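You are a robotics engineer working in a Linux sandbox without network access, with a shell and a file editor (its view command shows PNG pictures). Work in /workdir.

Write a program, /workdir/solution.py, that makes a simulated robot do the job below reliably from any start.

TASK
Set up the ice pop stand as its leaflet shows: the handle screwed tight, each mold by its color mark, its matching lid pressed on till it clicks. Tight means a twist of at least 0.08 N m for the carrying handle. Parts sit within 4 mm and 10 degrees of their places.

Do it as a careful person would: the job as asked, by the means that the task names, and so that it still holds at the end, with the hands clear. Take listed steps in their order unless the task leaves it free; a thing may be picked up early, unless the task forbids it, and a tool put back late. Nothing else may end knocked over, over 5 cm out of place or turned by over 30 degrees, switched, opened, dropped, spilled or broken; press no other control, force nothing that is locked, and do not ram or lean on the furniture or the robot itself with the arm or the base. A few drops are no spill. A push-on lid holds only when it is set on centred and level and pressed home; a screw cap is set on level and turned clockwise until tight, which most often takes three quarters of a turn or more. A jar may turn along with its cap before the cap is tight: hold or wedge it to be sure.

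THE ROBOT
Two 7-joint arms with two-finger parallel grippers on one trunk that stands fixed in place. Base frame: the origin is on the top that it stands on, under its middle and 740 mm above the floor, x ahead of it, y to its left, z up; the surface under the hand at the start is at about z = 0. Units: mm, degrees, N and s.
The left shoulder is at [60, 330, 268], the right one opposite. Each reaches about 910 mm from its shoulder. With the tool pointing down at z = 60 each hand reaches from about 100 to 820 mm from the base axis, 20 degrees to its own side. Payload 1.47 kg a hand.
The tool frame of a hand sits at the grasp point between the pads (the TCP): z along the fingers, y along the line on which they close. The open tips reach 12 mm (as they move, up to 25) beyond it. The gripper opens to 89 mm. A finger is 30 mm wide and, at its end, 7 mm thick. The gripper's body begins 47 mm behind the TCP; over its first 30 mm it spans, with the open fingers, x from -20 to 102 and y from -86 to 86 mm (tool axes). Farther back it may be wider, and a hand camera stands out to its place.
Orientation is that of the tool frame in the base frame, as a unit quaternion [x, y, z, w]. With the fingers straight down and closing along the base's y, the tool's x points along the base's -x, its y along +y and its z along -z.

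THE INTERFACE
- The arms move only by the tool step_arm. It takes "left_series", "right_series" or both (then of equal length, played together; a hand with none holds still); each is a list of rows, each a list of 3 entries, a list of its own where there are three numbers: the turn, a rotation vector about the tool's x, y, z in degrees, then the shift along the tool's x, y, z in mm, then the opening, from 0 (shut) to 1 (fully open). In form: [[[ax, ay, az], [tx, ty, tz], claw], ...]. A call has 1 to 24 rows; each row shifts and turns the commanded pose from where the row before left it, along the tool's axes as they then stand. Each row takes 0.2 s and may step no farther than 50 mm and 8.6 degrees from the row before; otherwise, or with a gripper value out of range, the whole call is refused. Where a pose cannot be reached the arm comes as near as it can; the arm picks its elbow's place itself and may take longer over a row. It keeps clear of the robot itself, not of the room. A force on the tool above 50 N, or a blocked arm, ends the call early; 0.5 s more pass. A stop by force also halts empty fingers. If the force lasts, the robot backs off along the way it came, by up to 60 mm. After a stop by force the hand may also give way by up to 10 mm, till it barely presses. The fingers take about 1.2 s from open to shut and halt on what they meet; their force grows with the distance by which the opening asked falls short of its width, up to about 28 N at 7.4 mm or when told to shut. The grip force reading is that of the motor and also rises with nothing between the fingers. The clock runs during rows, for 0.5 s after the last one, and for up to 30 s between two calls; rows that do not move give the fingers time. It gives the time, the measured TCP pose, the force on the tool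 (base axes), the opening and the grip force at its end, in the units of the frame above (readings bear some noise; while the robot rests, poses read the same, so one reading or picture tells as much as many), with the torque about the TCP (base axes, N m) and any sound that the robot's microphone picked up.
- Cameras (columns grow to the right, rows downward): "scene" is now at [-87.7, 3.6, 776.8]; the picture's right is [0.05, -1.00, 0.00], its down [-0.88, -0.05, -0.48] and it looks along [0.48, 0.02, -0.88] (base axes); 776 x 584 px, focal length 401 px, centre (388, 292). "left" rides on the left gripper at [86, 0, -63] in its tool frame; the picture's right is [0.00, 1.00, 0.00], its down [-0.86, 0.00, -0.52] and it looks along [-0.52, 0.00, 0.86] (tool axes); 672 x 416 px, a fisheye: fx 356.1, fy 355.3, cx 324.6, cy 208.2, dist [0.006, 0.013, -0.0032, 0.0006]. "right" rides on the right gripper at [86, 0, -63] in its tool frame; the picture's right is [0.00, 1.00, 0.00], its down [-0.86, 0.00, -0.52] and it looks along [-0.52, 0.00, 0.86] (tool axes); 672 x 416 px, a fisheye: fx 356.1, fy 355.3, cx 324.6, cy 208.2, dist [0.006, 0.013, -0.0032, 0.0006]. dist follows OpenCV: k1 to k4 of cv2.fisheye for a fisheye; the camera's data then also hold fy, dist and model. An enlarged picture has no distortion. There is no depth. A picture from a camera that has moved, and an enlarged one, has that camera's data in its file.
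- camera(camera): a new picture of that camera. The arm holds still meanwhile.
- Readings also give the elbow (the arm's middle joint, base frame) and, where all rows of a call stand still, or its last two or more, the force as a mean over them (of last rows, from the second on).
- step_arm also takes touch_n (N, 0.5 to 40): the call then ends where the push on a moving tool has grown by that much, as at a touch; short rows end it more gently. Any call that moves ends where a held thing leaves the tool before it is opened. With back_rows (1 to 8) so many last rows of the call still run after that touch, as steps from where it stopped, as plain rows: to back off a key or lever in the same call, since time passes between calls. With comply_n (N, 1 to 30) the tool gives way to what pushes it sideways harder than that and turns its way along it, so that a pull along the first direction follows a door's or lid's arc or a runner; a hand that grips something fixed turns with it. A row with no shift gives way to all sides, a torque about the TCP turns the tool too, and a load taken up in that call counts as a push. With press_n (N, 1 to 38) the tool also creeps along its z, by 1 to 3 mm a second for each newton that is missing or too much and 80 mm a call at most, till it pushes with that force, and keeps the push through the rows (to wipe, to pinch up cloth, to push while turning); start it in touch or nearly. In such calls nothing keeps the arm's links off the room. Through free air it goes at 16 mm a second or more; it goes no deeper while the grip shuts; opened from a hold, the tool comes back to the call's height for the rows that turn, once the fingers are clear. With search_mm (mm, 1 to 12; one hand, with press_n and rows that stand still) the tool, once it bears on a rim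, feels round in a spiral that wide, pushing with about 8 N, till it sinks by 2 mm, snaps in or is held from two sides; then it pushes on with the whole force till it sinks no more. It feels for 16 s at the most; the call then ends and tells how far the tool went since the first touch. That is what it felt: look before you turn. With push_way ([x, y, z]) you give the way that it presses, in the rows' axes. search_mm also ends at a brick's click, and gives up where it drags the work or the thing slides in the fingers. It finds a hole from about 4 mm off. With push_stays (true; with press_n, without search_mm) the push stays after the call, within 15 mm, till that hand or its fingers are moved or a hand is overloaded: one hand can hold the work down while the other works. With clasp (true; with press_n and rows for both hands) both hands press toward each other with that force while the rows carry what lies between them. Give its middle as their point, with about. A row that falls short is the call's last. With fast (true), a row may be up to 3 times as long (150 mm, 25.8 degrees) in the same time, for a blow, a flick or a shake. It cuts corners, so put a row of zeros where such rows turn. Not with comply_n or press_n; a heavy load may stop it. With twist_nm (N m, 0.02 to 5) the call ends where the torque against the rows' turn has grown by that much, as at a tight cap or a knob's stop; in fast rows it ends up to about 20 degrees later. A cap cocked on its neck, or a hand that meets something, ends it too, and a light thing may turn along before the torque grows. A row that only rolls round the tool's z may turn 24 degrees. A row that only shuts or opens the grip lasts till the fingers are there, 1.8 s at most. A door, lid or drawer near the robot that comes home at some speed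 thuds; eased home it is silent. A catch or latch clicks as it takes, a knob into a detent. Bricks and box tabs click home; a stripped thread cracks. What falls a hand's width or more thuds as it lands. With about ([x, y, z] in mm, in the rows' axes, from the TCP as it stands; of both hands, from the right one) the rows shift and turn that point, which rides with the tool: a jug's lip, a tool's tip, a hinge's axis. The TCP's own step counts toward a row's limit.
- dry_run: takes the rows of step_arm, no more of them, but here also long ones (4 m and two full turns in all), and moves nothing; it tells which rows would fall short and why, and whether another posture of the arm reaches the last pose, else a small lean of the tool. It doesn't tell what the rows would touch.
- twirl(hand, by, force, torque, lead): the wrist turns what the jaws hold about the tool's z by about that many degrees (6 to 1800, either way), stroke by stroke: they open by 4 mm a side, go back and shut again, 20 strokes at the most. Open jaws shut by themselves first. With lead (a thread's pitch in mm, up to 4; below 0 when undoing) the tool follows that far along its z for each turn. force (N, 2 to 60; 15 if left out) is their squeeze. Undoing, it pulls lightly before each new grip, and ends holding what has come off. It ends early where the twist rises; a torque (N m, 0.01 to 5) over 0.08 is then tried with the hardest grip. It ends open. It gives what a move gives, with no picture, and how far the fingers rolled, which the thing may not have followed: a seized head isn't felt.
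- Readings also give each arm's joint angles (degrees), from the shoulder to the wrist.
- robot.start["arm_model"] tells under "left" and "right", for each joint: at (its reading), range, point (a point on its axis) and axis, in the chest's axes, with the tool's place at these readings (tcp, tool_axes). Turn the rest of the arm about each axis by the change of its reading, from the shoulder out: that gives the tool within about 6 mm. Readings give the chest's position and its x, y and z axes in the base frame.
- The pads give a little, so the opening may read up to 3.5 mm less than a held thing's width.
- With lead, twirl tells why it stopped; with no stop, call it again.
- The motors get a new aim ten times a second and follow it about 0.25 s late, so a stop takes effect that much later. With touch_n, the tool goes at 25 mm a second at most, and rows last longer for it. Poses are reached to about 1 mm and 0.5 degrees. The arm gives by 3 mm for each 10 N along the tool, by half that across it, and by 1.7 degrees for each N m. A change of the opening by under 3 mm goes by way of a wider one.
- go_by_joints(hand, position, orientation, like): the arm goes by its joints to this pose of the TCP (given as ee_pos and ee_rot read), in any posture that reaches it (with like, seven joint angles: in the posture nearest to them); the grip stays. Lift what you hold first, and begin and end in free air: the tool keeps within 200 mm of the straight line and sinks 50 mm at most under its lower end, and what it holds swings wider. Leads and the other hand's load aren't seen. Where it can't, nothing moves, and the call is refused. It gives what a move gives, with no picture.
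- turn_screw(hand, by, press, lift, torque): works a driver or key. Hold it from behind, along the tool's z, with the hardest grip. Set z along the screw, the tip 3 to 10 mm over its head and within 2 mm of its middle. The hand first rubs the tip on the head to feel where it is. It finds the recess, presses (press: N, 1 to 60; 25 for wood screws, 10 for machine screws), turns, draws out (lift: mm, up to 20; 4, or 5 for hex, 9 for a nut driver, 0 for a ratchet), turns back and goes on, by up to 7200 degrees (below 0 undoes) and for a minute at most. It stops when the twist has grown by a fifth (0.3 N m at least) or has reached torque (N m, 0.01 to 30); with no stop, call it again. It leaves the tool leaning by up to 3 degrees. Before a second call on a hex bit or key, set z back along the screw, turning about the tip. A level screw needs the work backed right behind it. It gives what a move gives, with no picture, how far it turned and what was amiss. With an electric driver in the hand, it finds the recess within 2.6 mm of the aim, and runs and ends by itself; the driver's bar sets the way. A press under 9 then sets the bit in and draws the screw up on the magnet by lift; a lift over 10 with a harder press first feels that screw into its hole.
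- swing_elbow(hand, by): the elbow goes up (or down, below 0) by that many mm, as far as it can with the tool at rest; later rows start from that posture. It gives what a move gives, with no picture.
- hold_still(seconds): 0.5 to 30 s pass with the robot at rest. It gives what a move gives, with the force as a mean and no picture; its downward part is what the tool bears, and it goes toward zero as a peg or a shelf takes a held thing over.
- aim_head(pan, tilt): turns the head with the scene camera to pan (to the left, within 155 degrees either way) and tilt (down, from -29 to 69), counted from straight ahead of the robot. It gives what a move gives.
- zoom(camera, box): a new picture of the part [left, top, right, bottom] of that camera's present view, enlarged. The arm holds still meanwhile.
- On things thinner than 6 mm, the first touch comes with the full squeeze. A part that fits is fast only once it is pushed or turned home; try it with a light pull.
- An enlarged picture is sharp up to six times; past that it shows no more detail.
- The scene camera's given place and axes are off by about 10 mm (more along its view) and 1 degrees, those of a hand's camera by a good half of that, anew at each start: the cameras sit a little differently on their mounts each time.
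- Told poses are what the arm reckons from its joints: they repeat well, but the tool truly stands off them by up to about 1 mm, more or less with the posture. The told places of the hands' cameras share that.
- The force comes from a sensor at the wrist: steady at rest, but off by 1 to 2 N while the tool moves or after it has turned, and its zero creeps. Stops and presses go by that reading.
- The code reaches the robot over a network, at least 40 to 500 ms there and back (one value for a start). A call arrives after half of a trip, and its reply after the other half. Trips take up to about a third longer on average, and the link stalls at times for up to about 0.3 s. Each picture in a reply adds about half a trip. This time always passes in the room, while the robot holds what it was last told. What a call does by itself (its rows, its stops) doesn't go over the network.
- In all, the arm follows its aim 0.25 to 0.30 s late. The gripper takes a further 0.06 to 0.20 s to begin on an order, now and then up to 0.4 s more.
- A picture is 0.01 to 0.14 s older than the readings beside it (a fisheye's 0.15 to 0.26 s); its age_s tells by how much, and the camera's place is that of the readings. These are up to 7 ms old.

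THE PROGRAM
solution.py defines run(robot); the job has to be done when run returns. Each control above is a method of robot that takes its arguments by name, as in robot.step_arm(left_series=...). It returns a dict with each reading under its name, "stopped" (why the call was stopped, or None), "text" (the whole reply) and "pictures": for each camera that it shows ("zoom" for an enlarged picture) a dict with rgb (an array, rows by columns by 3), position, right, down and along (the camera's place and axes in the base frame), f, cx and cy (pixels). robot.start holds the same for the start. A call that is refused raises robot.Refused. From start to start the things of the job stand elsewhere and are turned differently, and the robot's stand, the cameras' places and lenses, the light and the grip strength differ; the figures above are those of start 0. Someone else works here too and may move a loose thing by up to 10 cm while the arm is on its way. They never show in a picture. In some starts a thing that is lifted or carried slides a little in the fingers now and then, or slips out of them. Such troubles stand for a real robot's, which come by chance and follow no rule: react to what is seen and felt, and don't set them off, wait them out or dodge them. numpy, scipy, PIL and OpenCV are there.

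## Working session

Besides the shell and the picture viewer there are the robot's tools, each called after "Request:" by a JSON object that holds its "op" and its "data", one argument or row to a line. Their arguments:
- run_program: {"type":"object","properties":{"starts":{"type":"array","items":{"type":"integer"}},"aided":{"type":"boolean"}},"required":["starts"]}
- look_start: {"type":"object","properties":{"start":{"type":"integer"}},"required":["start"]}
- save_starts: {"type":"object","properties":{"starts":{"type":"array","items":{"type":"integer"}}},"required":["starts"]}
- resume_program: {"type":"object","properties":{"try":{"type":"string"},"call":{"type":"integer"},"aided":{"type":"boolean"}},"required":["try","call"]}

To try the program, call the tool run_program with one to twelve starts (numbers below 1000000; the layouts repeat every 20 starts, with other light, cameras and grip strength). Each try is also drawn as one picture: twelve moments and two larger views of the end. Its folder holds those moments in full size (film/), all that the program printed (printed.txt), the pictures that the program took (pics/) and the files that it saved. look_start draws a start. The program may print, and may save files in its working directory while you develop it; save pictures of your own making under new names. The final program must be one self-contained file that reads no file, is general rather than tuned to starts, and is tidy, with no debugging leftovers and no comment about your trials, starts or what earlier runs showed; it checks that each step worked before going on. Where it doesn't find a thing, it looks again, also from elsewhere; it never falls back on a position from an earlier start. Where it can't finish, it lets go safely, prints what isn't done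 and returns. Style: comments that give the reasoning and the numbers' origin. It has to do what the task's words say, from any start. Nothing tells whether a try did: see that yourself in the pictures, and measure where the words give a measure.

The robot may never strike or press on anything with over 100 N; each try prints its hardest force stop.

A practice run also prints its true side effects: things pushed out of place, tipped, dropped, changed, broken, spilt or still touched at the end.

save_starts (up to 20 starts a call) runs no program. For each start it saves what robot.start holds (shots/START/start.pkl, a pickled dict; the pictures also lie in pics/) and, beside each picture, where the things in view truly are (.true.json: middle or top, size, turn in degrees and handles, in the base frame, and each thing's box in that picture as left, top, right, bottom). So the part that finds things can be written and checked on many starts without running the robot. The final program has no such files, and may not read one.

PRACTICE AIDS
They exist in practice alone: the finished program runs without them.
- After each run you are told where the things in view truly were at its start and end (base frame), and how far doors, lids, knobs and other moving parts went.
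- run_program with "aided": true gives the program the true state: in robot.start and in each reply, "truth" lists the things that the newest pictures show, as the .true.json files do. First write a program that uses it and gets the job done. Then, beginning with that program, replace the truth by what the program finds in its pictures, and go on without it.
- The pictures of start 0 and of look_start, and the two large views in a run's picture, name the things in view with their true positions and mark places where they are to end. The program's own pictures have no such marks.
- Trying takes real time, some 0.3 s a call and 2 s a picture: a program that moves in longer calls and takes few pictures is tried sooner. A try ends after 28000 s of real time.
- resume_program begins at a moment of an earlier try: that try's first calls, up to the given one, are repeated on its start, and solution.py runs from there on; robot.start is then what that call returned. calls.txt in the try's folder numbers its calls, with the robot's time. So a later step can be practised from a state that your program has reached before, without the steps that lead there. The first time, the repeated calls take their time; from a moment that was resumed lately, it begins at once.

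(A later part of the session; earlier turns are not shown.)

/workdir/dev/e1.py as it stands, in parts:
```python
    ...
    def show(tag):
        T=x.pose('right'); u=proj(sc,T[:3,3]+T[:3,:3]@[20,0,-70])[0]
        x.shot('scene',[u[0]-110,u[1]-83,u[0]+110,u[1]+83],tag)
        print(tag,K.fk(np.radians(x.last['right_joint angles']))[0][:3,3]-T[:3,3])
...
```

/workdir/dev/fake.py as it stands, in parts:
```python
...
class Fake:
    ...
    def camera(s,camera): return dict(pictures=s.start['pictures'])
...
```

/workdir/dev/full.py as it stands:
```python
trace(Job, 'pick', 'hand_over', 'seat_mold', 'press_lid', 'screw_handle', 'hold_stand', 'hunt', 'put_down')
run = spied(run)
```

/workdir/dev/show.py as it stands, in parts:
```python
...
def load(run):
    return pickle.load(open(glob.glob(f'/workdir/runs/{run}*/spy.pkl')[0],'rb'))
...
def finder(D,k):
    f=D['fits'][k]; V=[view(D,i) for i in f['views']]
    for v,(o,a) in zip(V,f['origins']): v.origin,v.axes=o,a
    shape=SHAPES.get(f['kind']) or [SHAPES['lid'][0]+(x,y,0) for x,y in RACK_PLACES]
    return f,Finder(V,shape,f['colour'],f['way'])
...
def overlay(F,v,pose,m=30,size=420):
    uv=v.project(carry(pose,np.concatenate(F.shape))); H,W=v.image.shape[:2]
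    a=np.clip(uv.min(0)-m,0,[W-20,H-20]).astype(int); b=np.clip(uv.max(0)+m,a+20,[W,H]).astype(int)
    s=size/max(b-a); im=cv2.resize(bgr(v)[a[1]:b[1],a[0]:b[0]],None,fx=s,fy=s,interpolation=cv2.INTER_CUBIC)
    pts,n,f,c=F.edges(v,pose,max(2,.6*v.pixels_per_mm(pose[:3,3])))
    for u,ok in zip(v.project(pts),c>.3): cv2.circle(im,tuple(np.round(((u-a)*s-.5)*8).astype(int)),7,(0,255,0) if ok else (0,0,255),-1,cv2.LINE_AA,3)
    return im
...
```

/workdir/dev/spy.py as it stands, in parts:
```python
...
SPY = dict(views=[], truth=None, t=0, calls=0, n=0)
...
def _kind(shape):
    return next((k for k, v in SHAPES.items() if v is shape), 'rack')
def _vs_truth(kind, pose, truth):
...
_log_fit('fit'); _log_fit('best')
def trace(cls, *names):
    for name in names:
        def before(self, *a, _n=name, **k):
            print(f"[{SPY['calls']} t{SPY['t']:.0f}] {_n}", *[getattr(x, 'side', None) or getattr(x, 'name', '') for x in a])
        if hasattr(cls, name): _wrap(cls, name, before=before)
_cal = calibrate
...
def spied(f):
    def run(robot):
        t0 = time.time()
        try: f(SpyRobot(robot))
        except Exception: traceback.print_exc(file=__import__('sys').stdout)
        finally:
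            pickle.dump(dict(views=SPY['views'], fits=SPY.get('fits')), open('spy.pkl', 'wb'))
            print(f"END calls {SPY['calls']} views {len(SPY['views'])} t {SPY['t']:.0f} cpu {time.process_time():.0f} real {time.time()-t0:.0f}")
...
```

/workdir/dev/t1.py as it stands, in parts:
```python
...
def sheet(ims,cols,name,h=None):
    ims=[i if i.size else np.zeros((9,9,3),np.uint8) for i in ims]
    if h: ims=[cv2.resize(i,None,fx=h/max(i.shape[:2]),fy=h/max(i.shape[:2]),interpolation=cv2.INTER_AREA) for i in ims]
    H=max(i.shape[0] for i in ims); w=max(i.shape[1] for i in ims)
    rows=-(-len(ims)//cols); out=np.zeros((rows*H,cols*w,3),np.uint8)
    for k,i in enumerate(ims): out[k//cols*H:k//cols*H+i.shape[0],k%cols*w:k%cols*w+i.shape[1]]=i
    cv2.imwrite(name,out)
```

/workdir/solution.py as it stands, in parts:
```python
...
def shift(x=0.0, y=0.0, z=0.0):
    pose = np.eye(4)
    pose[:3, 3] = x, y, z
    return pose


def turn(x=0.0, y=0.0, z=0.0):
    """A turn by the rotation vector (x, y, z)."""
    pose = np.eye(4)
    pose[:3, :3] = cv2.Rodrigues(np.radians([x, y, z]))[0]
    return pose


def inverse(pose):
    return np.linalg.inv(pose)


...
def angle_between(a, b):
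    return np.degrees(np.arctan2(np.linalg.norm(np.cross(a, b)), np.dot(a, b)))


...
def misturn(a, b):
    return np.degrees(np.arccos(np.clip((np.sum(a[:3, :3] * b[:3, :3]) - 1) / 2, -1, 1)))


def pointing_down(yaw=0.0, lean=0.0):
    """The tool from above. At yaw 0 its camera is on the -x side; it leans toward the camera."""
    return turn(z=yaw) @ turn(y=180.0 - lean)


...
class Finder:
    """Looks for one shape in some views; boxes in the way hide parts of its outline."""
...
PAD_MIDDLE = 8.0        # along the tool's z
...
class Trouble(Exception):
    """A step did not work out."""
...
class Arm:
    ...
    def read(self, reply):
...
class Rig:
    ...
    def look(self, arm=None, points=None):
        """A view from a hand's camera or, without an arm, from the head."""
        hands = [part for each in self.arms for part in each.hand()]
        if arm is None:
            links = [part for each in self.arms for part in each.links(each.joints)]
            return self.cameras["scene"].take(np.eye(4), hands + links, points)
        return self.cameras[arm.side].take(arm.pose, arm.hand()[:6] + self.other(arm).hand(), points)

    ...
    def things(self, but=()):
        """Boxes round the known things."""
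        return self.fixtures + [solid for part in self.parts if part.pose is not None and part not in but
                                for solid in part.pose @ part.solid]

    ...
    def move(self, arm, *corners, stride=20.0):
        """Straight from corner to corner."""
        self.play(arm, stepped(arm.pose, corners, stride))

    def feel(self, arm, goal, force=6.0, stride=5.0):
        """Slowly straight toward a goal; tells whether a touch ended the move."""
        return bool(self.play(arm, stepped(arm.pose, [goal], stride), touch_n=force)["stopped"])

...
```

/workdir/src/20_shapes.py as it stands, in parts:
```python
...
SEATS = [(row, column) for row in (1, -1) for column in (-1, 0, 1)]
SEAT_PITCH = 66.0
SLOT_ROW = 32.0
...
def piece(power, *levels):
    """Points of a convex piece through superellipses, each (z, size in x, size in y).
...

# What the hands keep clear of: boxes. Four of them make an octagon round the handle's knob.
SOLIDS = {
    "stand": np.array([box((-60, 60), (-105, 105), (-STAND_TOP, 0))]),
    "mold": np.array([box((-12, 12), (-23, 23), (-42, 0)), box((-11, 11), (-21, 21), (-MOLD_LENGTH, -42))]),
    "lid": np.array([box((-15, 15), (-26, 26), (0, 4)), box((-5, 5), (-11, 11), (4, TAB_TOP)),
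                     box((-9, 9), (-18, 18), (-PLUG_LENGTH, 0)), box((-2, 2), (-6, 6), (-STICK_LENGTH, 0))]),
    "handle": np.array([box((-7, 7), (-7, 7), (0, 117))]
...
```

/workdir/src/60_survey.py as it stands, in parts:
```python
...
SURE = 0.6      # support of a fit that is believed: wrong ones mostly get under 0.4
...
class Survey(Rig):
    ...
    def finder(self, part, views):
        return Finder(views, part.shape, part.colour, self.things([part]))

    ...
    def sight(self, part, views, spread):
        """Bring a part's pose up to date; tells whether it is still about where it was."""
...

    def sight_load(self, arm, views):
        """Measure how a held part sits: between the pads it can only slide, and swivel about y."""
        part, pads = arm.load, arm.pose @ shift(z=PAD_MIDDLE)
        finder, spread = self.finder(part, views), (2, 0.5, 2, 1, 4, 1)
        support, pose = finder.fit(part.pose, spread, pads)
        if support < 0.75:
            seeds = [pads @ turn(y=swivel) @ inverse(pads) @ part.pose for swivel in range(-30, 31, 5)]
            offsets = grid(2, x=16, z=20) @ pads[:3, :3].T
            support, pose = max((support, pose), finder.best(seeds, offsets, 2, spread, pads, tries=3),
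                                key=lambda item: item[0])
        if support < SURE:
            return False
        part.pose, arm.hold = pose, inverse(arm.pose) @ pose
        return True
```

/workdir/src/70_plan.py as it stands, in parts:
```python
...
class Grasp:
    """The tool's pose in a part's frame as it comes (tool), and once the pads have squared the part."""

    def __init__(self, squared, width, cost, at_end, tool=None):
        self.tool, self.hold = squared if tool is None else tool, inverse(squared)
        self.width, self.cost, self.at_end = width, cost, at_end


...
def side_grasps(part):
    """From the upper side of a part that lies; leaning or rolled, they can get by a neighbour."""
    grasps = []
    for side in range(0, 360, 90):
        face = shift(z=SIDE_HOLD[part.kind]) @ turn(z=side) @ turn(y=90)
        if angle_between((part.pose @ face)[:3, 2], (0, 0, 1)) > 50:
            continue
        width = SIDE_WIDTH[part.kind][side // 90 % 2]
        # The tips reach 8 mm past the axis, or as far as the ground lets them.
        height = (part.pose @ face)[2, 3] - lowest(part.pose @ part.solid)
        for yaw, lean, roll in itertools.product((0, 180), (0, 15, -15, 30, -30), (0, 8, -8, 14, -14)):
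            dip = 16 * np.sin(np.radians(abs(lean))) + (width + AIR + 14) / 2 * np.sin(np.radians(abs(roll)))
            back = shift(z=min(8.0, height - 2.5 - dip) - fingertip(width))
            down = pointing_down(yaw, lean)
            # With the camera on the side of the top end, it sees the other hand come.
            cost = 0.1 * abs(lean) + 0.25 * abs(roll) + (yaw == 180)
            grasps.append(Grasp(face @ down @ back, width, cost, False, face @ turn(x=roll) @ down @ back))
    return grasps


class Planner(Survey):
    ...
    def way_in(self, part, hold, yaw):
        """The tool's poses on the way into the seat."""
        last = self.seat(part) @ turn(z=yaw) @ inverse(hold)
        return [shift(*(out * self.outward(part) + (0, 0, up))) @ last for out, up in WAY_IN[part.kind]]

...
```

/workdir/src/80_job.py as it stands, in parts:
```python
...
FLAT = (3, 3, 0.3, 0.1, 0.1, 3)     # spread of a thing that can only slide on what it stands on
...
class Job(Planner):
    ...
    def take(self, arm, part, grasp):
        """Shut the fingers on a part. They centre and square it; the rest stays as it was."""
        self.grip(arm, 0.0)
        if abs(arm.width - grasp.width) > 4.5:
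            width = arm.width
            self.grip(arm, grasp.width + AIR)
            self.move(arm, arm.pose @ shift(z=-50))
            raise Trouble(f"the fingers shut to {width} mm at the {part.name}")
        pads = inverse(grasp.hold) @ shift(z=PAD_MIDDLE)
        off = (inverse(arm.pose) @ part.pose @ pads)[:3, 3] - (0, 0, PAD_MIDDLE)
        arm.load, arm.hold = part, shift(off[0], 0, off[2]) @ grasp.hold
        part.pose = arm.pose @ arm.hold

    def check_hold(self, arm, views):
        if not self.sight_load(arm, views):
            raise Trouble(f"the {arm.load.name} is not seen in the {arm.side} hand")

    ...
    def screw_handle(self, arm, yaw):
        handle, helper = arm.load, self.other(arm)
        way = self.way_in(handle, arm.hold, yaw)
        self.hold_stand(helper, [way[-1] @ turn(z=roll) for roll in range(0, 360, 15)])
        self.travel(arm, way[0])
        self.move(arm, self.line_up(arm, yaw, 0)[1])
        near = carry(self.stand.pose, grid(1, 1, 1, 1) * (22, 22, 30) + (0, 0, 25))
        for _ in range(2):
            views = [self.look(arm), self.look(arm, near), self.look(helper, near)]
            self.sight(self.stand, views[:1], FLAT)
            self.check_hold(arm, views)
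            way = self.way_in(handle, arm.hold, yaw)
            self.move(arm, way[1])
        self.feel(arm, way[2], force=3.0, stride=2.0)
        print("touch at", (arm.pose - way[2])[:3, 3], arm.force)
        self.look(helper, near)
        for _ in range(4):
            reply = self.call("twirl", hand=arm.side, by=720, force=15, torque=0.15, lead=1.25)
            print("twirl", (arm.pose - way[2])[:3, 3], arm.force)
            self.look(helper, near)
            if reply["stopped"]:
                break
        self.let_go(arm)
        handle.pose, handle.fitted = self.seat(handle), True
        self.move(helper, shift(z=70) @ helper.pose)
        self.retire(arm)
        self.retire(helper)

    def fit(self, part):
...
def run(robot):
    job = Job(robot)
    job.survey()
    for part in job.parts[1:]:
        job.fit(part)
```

View /workdir/pics/a.png

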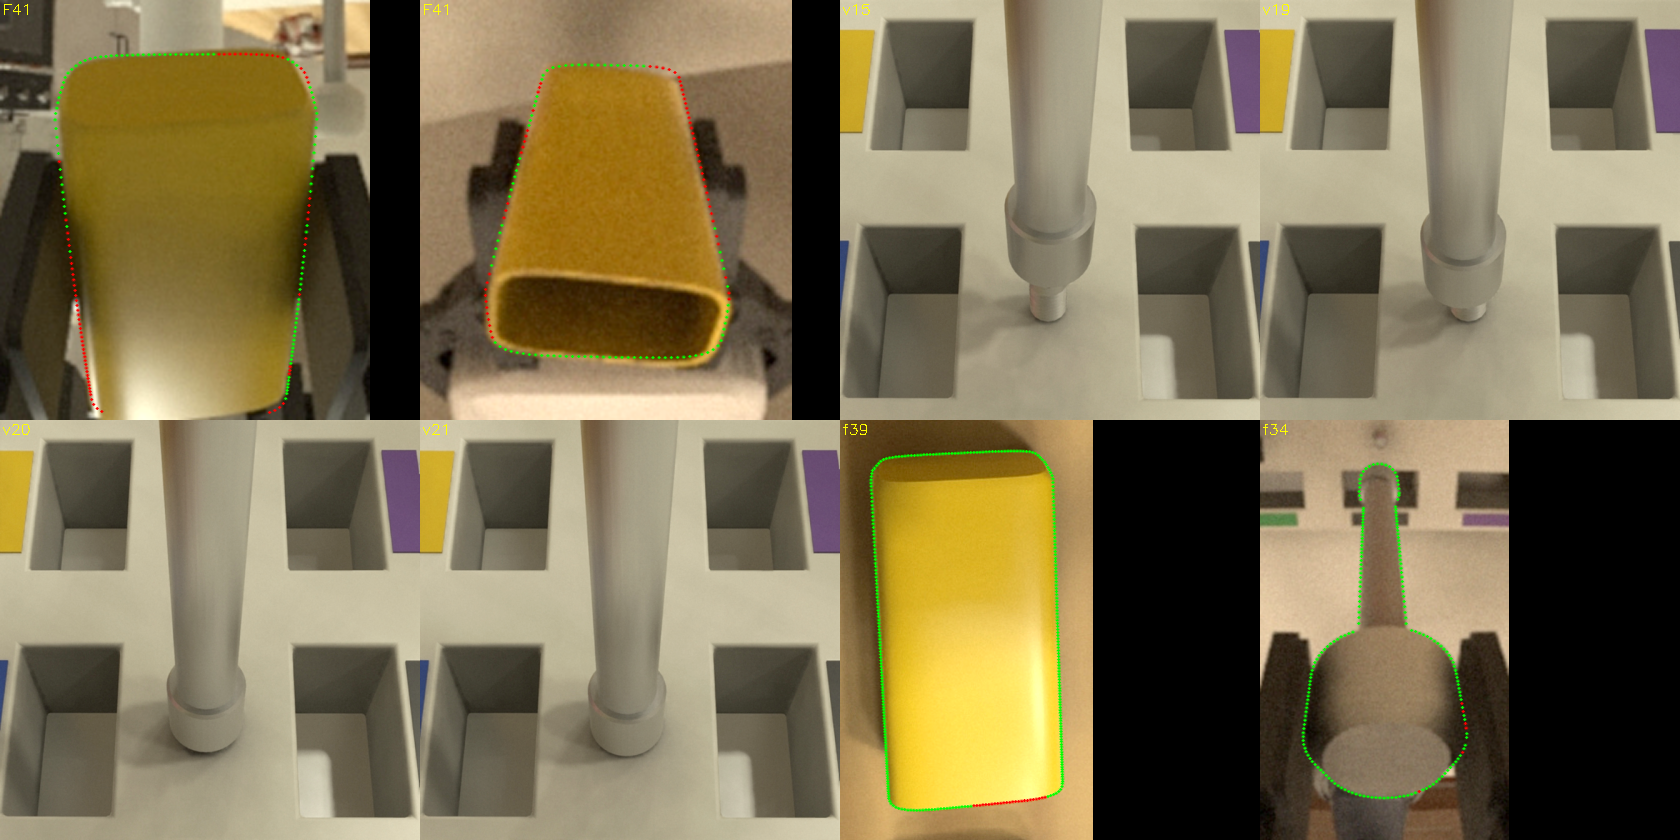

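```bash
cd /workdir && python3 - <<'EOF'
p='/workdir/src/70_plan.py'; s=open(p).read()
s=s.replace('''    """The tool's pose in a part's frame as it comes (tool), and once the pads have squared the part."""

    def __init__(self, squared, width, cost, at_end, tool=None):
        self.tool, self.hold = squared if tool is None else tool, inverse(squared)
''','''    """The tool's pose in a part's frame, the width between the pads, and how little it is liked."""

    def __init__(self, tool, width, cost, at_end):
        self.tool, self.hold = tool, inverse(tool)
''')
s=s.replace('''            down = pointing_down(yaw, lean)
''','').replace("Grasp(face @ down @ back, width, cost, False, face @ turn(x=roll) @ down @ back)","Grasp(face @ turn(x=roll) @ pointing_down(yaw, lean) @ back, width, cost, False)")
open(p,'w').write(s)
p='/workdir/src/80_job.py'; s=open(p).read()
s=s.replace('''They centre and square it; the rest stays as it was."""''','''They centre it; the rest stays as it was."""''')
s=s.replace('''        pads = inverse(grasp.hold) @ shift(z=PAD_MIDDLE)
        off = (inverse(arm.pose) @ part.pose @ pads)[:3, 3] - (0, 0, PAD_MIDDLE)
        arm.load, arm.hold = part, shift(off[0], 0, off[2]) @ grasp.hold
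''','''        hold = inverse(arm.pose) @ part.pose
        arm.load, arm.hold = part, shift(y=-(hold @ grasp.tool)[1, 3]) @ hold
''')
s=s.replace('''        for _ in range(2):
            views = [self.look(arm), self.look(arm, near), self.look(helper, near)]
            self.sight(self.stand, views[:1], FLAT)
            self.check_hold(arm, views)
            way = self.way_in(handle, arm.hold, yaw)
            self.move(arm, way[1])
        self.feel(arm, way[2], force=3.0, stride=2.0)
        print("touch at", (arm.pose - way[2])[:3, 3], arm.force)
        self.look(helper, near)
''','''        for _ in range(3):
            views = [self.look(each, near) for each in (arm, helper)]
            for view in views:
                self.pin_to_stand(view)
            self.check_hold(arm, views)
            way = self.way_in(handle, arm.hold, yaw)
            print("socket off", (handle.pose - self.stand.pose)[:3, 3], "tilt", angle_between(handle.pose[:3, 2], (0, 0, 1)))
            if np.linalg.norm((handle.pose - self.stand.pose)[:2, 3]) < 0.5:
                break
            self.move(arm, way[1])
        down = shift(z=(way[2] - arm.pose)[2, 3]) @ arm.pose
        for force in (3, 5, 8):
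            self.feel(arm, down, force=force, stride=2.0)
            print("touch at", (arm.pose - way[2])[:3, 3], arm.force)
        self.look(helper, near)
''').replace('''            print("twirl", (arm.pose - way[2])[:3, 3], arm.force)
            self.look(helper, near)
''','')
open(p,'w').write(s)
p='/workdir/src/60_survey.py'; s=open(p).read()
s=s.replace("(2, 0.5, 2, 1, 4, 1)","(2, 0.7, 2, 3, 4, 3)").replace("it can only slide, and swivel about y.","it slides and swivels, but stays centred.")
s=s.replace('''    def sight_load(''','''    def pin_to_stand(self, view):
        """Shift a view's camera so that it shows the slots where the stand is held to be. What it
        then measures near the stand is free of the errors of arm and mount."""
        support, pose = Finder([view], SLOTS, None, self.things([self.stand])).fit(
            self.stand.pose, (2, 2, 0.1, 0.1, 0.1, 0.5), reach=2.5)
        if support < SURE:
            raise Trouble("the stand is not where it was")
        view.origin = view.origin - (pose - self.stand.pose)[:3, 3]

    def sight_load(''')
open(p,'w').write(s)
p='/workdir/src/20_shapes.py'; s=open(p).read()
s=s.replace('''
# What the hands keep clear of''','''SLOTS = [piece(200, (0, 24, 44)) + (row * SLOT_ROW, column * SEAT_PITCH, 0) for row, column in SEATS]

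# What the hands keep clear of''')
open(p,'w').write(s)
p='/workdir/dev/spy.py'; s=open(p).read()
s=s.replace("if v is shape), 'rack')","if v is shape), 'slots' if shape is SLOTS else 'rack')")
s=s.replace('''        if hasattr(cls, name): _wrap''','''            if _n in ('pick', 'seat_mold', 'press_lid', 'screw_handle', 'hand_over', 'hunt'): checkpoint(self)
        if hasattr(cls, name): _wrap''')
s=s.replace('''def trace(''','''def checkpoint(job):
    SPY.setdefault('ckpt', {})[SPY['calls']] = dict(parts=[(p.pose, p.fitted) for p in job.parts], fixtures=job.fixtures, seats=job.seats,
        cams={k: (c.white, c.error) for k, c in job.cameras.items()}, extra={k: v for k, v in vars(job).items() if k in ('rack',)},
        arms=[(a.opening, job.parts.index(a.load) if a.load else None, a.hold) for a in job.arms])
def restore(robot, state, call):
    robot.start['pictures'] = {h: robot.camera(camera=h)['pictures'][h] for h in ('left', 'right')}
    job = Job(robot)
    for p, (pose, fitted) in zip(job.parts, state['parts']): p.pose, p.fitted = pose, fitted
    job.fixtures, job.seats = state['fixtures'], state['seats']; vars(job).update(state['extra'])
    for k, (w, e) in state['cams'].items(): job.cameras[k].white, job.cameras[k].error = w, e
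    for a, (o, l, h) in zip(job.arms, state['arms']): a.opening, a.load, a.hold = o, job.parts[l] if l is not None else None, h
    SPY['calls'] += call
    return job
def trace(''').replace("fits=SPY.get('fits'))","fits=SPY.get('fits'), ckpt=SPY.get('ckpt'))")
open(p,'w').write(s)
p='/workdir/dev/show.py'; s=open(p).read()
s=s.replace("SHAPES.get(f['kind']) or [","SHAPES.get(f['kind']) or (f['kind']=='slots' and SLOTS) or [")
open(p,'w').write(s)
EOF
cat > dev/resume.py <<'EOF'
# resume.py RUN CALL [body-file]: builds solution.py that restores the checkpoint and runs body (default: go on with the job)
import sys,pickle,glob,base64,os
D=pickle.load(open(glob.glob(f'/workdir/runs/{sys.argv[1]}*/spy.pkl')[0],'rb')); c=int(sys.argv[2])
body=open(sys.argv[3]).read() if len(sys.argv)>3 else "def body(job):\n    job.finish()\n"
open('/workdir/dev/_res.py','w').write(body+f"\nimport base64\n@spied\ndef run(robot):\n    body(restore(robot, pickle.loads(base64.b64decode({base64.b64encode(pickle.dumps(D['ckpt'][c]))!r})), {c}))\n")
os.system('bash /workdir/dev/build.sh dev/spy.py dev/full.py dev/_res.py')
EOF
cat > dev/t10.py <<'EOF'
from show import *
D=load('013')
for k in (36,38):
    f,F=finder(D,k); st=D['fits'][k-1]['pose']
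    for v in F.views[1:]:
        s,P=Finder([v],SLOTS,None,f['pose']@SOLIDS['handle']).fit(st,(2,2,.1,.1,.1,.5),reach=2.5); print(s,(P-st)[:3,3]); v.origin=v.origin-(P-st)[:3,3]
    F.views=F.views[1:]
    s,P=F.fit(f['args'][0],(2, 0.7, 2, 3, 4, 3),f['args'][2]); print(s,(P-st)[:3,3],(f['pose']-st)[:3,3],P[:3,2]*57)
f,F=finder(D,41); s,P=F.fit(f['args'][0],(2, 0.7, 2, 3, 4, 3),f['args'][2]); print(s,P[:3,3],misturn(P,f['args'][0]))
sheet([overlay(F,v,P) for v in F.views],2,'pics/a.png')
EOF
bash dev/build.sh dev/spy.py dev/full.py; python3 dev/t10.py; tail -5 runs/013_start6/calls.txt | cut -c1-150
```

```text
0.9782082324455206 [ 0.1  -0.11 -0.  ]
0.9682875264270613 [-0.84  0.52 -0.03]
0.9967793880837359 [-0.35  0.61 20.81] [-1.37  0.49 19.49] [-0.24 -0.38 57.  ]
0.9828009828009828 [-0.12 -0.26 -0.  ]
0.9638682252922423 [-1.1   0.49 -0.02]
0.998389694041868 [ 0.77 -0.42 20.59] [-0.51 -0.67 19.48] [-0.32  0.13 57.  ]
0.46296296296296297 [309.49 186.36 231.94] 5.72557096094413
78 233.1 s step_arm
79 234.4 s step_arm
80 239.7 s step_arm
81 239.9 s camera
82 240.1 s camera
```

```bash
cd /workdir && ls && wc -l src/*.py dev/*.py && cat src/10_geometry.py src/20_shapes.py
```

```text
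__pycache__
dev
dump.py
pics
runs
shots
solution.py
src
start0
   142 src/10_geometry.py
    82 src/20_shapes.py
   276 src/30_vision.py
   144 src/40_arm.py
   185 src/50_rig.py
   199 src/60_survey.py
   156 src/70_plan.py
   197 src/80_job.py
    23 dev/c1.py
    23 dev/dimfit.py
    29 dev/e1.py
    17 dev/e2.py
    32 dev/e3.py
    43 dev/e4.py
    32 dev/e5.py
    16 dev/e6.py
     7 dev/e7.py
    52 dev/fake.py
     2 dev/full.py
    39 dev/m1.py
    12 dev/m2.py
    23 dev/rect.py
     6 dev/resume.py
    30 dev/show.py
  1381 dev/sol.py
    94 dev/spy.py
    20 dev/t1.py
    10 dev/t10.py
    32 dev/t2.py
    22 dev/t3.py
    31 dev/t4.py
    23 dev/t5.py
     9 dev/t6.py
    14 dev/t7.py
    21 dev/t8.py
    12 dev/t9.py
    98 dev/xlib.py
  3534 total
import itertools

import cv2
import numpy as np
from scipy.optimize import least_squares, linear_sum_assignment
from scipy.spatial.transform import Rotation

# ---------------------------------------------------------------------------
# Poses: 4 x 4 matrices; mm and degrees throughout
# ---------------------------------------------------------------------------


def shift(x=0.0, y=0.0, z=0.0):
    pose = np.eye(4)
    pose[:3, 3] = x, y, z
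    return pose


def turn(x=0.0, y=0.0, z=0.0):
    """A turn by the rotation vector (x, y, z)."""
    pose = np.eye(4)
    pose[:3, :3] = cv2.Rodrigues(np.radians([x, y, z]))[0]
    return pose


def inverse(pose):
    return np.linalg.inv(pose)


def carry(pose, points):
    """Points given in a pose's own frame, in the frame that the pose is given in."""
    return np.asarray(points, float) @ pose[:3, :3].T + pose[:3, 3]


def rotation_vector(matrix):
    return Rotation.from_matrix(matrix[:3, :3]).as_rotvec(degrees=True)


def nudge(pose, change, pivot=None):
    """The pose shifted by change[:3] and turned by change[3:] about a pivot, in the outer axes."""
    pivot = pose[:3, 3] if pivot is None else pivot
    return shift(*(pivot + change[:3])) @ turn(*change[3:]) @ shift(*-pivot) @ pose


def heading(pose):
    """How far a pose is turned about the vertical, read off its y axis."""
    return np.degrees(np.arctan2(-pose[0, 1], pose[1, 1]))


def angle_between(a, b):
    return np.degrees(np.arctan2(np.linalg.norm(np.cross(a, b)), np.dot(a, b)))


def distance(a, b):
    return np.linalg.norm(a[:3, 3] - b[:3, 3])


def misturn(a, b):
    return np.degrees(np.arccos(np.clip((np.sum(a[:3, :3] * b[:3, :3]) - 1) / 2, -1, 1)))


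def pointing_down(yaw=0.0, lean=0.0):
    """The tool from above. At yaw 0 its camera is on the -x side; it leans toward the camera."""
    return turn(z=yaw) @ turn(y=180.0 - lean)


def glide(start, goal, shares, extra_roll=0.0):
    """Poses at these shares of the way: z swings the short way while the tool rolls about it."""
    swing = np.cross(start[:3, 2], goal[:3, 2])
    swing *= angle_between(start[:3, 2], goal[:3, 2]) / (np.linalg.norm(swing) + 1e-12)
    roll = heading(inverse(turn(*swing) @ start) @ goal) + extra_roll
    poses = np.array([turn(*(s * swing)) @ start @ turn(z=s * roll) for s in shares])
    poses[:, :3, 3] = start[:3, 3] + np.outer(shares, goal[:3, 3] - start[:3, 3])
    return poses


def stepped(start, corners, stride, twist=8.0):
    """Poses from the start through the corners, at most stride mm and twist degrees apart."""
    poses = []
    for corner in corners:
        size = max(distance(start, corner) / stride, misturn(start, corner) / twist)
        count = max(1, int(np.ceil(size)))
        poses.extend(glide(start, corner, np.arange(1, count + 1) / count))
        start = corner
    return poses


def grid(step, x=0.0, y=0.0, z=0.0):
    """All shifts, in steps, of up to x, y and z either way."""
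    return np.array(list(itertools.product(*[np.arange(-(r // step), r // step + 1) * step for r in (x, y, z)])))


# A box is the matrix that takes the cube from -1 to 1 onto it, so pose @ box moves it.

def box(x, y, z):
    """The box between these limits."""
    limits = np.array([x, y, z], float)
    return shift(*limits.mean(1)) @ np.diag([*np.ptp(limits, axis=1) / 2, 1.0])


def beam(a, b, half_width):
    """A square beam from point a to point b that reaches on past both by most of its half width."""
    length = np.linalg.norm(b - a)
    lean = np.cross((0, 0, 1), b - a)
    lean *= angle_between((0, 0, 1), b - a) / (np.linalg.norm(lean) + 1e-12)
    across = -half_width, half_width
    return shift(*a) @ turn(*lean) @ box(across, across, (-0.8 * half_width, length + 0.8 * half_width))


def lowest(boxes):
    return (boxes[..., 2, 3] - np.abs(boxes[..., 2, :3]).sum(-1)).min()


def gap(some, others, enough=40.0):
    """The least room between two sets of boxes, by separating axes; below 0 where they overlap."""
    some, others = np.reshape(some, (-1, 4, 4)), np.reshape(others, (-1, 4, 4))
    apart = others[None, :, :3, 3] - some[:, None, :3, 3]
    extent = np.abs(some[:, None, :3, :3]).sum(3) + np.abs(others[None, :, :3, :3]).sum(3)
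    i, j = np.nonzero((np.abs(apart) - extent).max(2) < enough)
    if not len(i):
        return enough
    a, b = some[i, :3, :3].transpose(0, 2, 1), others[j, :3, :3].transpose(0, 2, 1)
    axes = np.concatenate([a, b, np.cross(a[:, :, None], b[:, None]).reshape(-1, 9, 3)], 1)
    length = np.linalg.norm(axes, axis=2)
    room = (np.abs(np.einsum("pak,pk->pa", axes, apart[i, j]))
            - np.abs(axes @ np.concatenate([a, b], 1).transpose(0, 2, 1)).sum(2))
    return min(enough, np.where(length > 1e-3, room / (length + 1e-9), -np.inf).max(1).min())


def blocked(eye, points, boxes):
    """Which points a box hides from the eye. A box that a point merely rests on does not count."""
    if not len(boxes) or not len(points):
        return np.zeros(len(points), bool)
    into = inverse(np.asarray(boxes))
    origin = (into[:, :3, :3] @ eye + into[:, :3, 3])[:, None]
    way = (points - eye) @ into[:, :3, :3].transpose(0, 2, 1) + 1e-12
    low, high = (-1 - origin) / way, (1 - origin) / way
    enter, leave = np.minimum(low, high).max(2), np.maximum(low, high).min(2)
    end = 1 - 4.0 / np.linalg.norm(points - eye, axis=1)
    return ((enter < leave) & (enter > 0) & (enter < end)).any(0)


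# ---------------------------------------------------------------------------
# The parts, measured in close-up pictures. Each has z up as it is fitted, y along its width
# and x across it.
# ---------------------------------------------------------------------------

LEAFLET_ORDER = ("yellow", "blue", "pink", "purple", "black", "green")

STAND_TOP = 37.0        # the stand's frame is in the middle of its top face
SLOT_DEPTH = 29.5
STUD_HEIGHT = 12.0
SEATS = [(row, column) for row in (1, -1) for column in (-1, 0, 1)]
SEAT_PITCH = 66.0
SLOT_ROW = 32.0
MARK_ROW = 50.5
MOLD_LENGTH = 85.0      # a mold's frame is in the middle of its rim
STICK_LENGTH = 62.0     # a lid's frame is under its plate
PLUG_LENGTH = 6.0
TAB_TOP = 44.0
HANDLE_LENGTH = 143.0   # the handle's frame is in the mouth of its socket
BOARD_TOP = 10.0
RACK_TOP = 80.0
RACK_PLACES = [(row * 34.0, column * 76.0) for row in (1, -1) for column in (-1, 0, 1)]


def piece(power, *levels):
    """Points of a convex piece through superellipses, each (z, size in x, size in y).

    The power is 2 for a round piece; the higher it is, the sharper are the corners.
    """
    angles = np.radians(np.arange(0, 360, 11.25))
    ring = np.stack([np.cos(angles), np.sin(angles)], 1).round(9)
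    ring = np.sign(ring) * np.abs(ring) ** (2 / power)
    return np.concatenate([np.c_[ring * (x / 2, y / 2), np.full(len(ring), z)] for z, x, y in levels])


# What the cameras look for: lists of convex pieces. Of the stand, these are its colour marks.
SHAPES = {
    "stand": [piece(200, (0, 9, 34)) + (row * MARK_ROW, column * SEAT_PITCH, 0) for row, column in SEATS],
    "mold": [piece(5, (0, 24, 46), (-83, 20, 38), (-MOLD_LENGTH, 16.5, 34.5))],
    "lid": [piece(30, (0, 28, 50), (1.3, 30, 52), (2.7, 30, 52), (4, 28, 50)),
            piece(8, (4, 10, 22), (42, 10, 22), (43.4, 8.8, 20.8), (TAB_TOP, 6, 18)),
            piece(200, (0, 17.5, 35), (-4, 17.5, 35), (-PLUG_LENGTH, 13.5, 31)),
            piece(200, (-PLUG_LENGTH, 3, 11), (-59, 3, 11), (-STICK_LENGTH, 1.5, 6))],
    "handle": [piece(2, (0, 16, 16), (13, 16, 16), (14, 14, 14)),
               piece(2, (14, 12, 12), (117, 12, 12)),
               piece(2, (117, 24, 24), (121, 32, 32), (138, 32, 32), (HANDLE_LENGTH, 24, 24))],
}
SLOTS = [piece(200, (0, 24, 44)) + (row * SLOT_ROW, column * SEAT_PITCH, 0) for row, column in SEATS]

# What the hands keep clear of: boxes. Four of them make an octagon round the handle's knob.
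SOLIDS = {
    "stand": np.array([box((-60, 60), (-105, 105), (-STAND_TOP, 0))]),
    "mold": np.array([box((-12, 12), (-23, 23), (-42, 0)), box((-11, 11), (-21, 21), (-MOLD_LENGTH, -42))]),
    "lid": np.array([box((-15, 15), (-26, 26), (0, 4)), box((-5, 5), (-11, 11), (4, TAB_TOP)),
                     box((-9, 9), (-18, 18), (-PLUG_LENGTH, 0)), box((-2, 2), (-6, 6), (-STICK_LENGTH, 0))]),
    "handle": np.array([box((-7, 7), (-7, 7), (0, 117))]
                       + [turn(z=a) @ box((-16, 16), (-6.7, 6.7), (117, HANDLE_LENGTH)) for a in range(0, 180, 45)]),
}
MIDDLES = {"stand": 0.0, "mold": -MOLD_LENGTH / 2, "lid": 4.0, "handle": 85.0}   # along z, as seen

CLUTTER = box((-200, 900), (-900, 900), (-40, 33))  # the table, and the boards with their rails
PILLAR = [box((-52, 52), (-52, 52), (0, 60)), box((-100, 78), (-30, 30), (55, 112)),
          box((-60, 28), (-22, 22), (100, 800))]    # foot, plate and pole under the robot's head
# In the frame of the rack's six places. The leaflet leans back from right behind the rack.
RACK = box((-65, 75), (-115, 115), (-RACK_TOP, 0))
LEAFLET = shift(75, 0, -RACK_TOP) @ turn(y=26) @ box((0, 100), (-280, 280), (0, 310))


class Part:
    """A part: where it is, and whether it is fitted."""

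    def __init__(self, kind, colour):
        self.kind, self.colour = kind, colour
        self.name = f"{colour} {kind}" if colour in LEAFLET_ORDER else kind
        self.shape, self.solid = SHAPES[kind], SOLIDS[kind]
        self.pose = None        # None while it is lost
        self.fitted = False

    def middle(self, pose=None):
        return carry(self.pose if pose is None else pose, (0, 0, MIDDLES[self.kind]))
```

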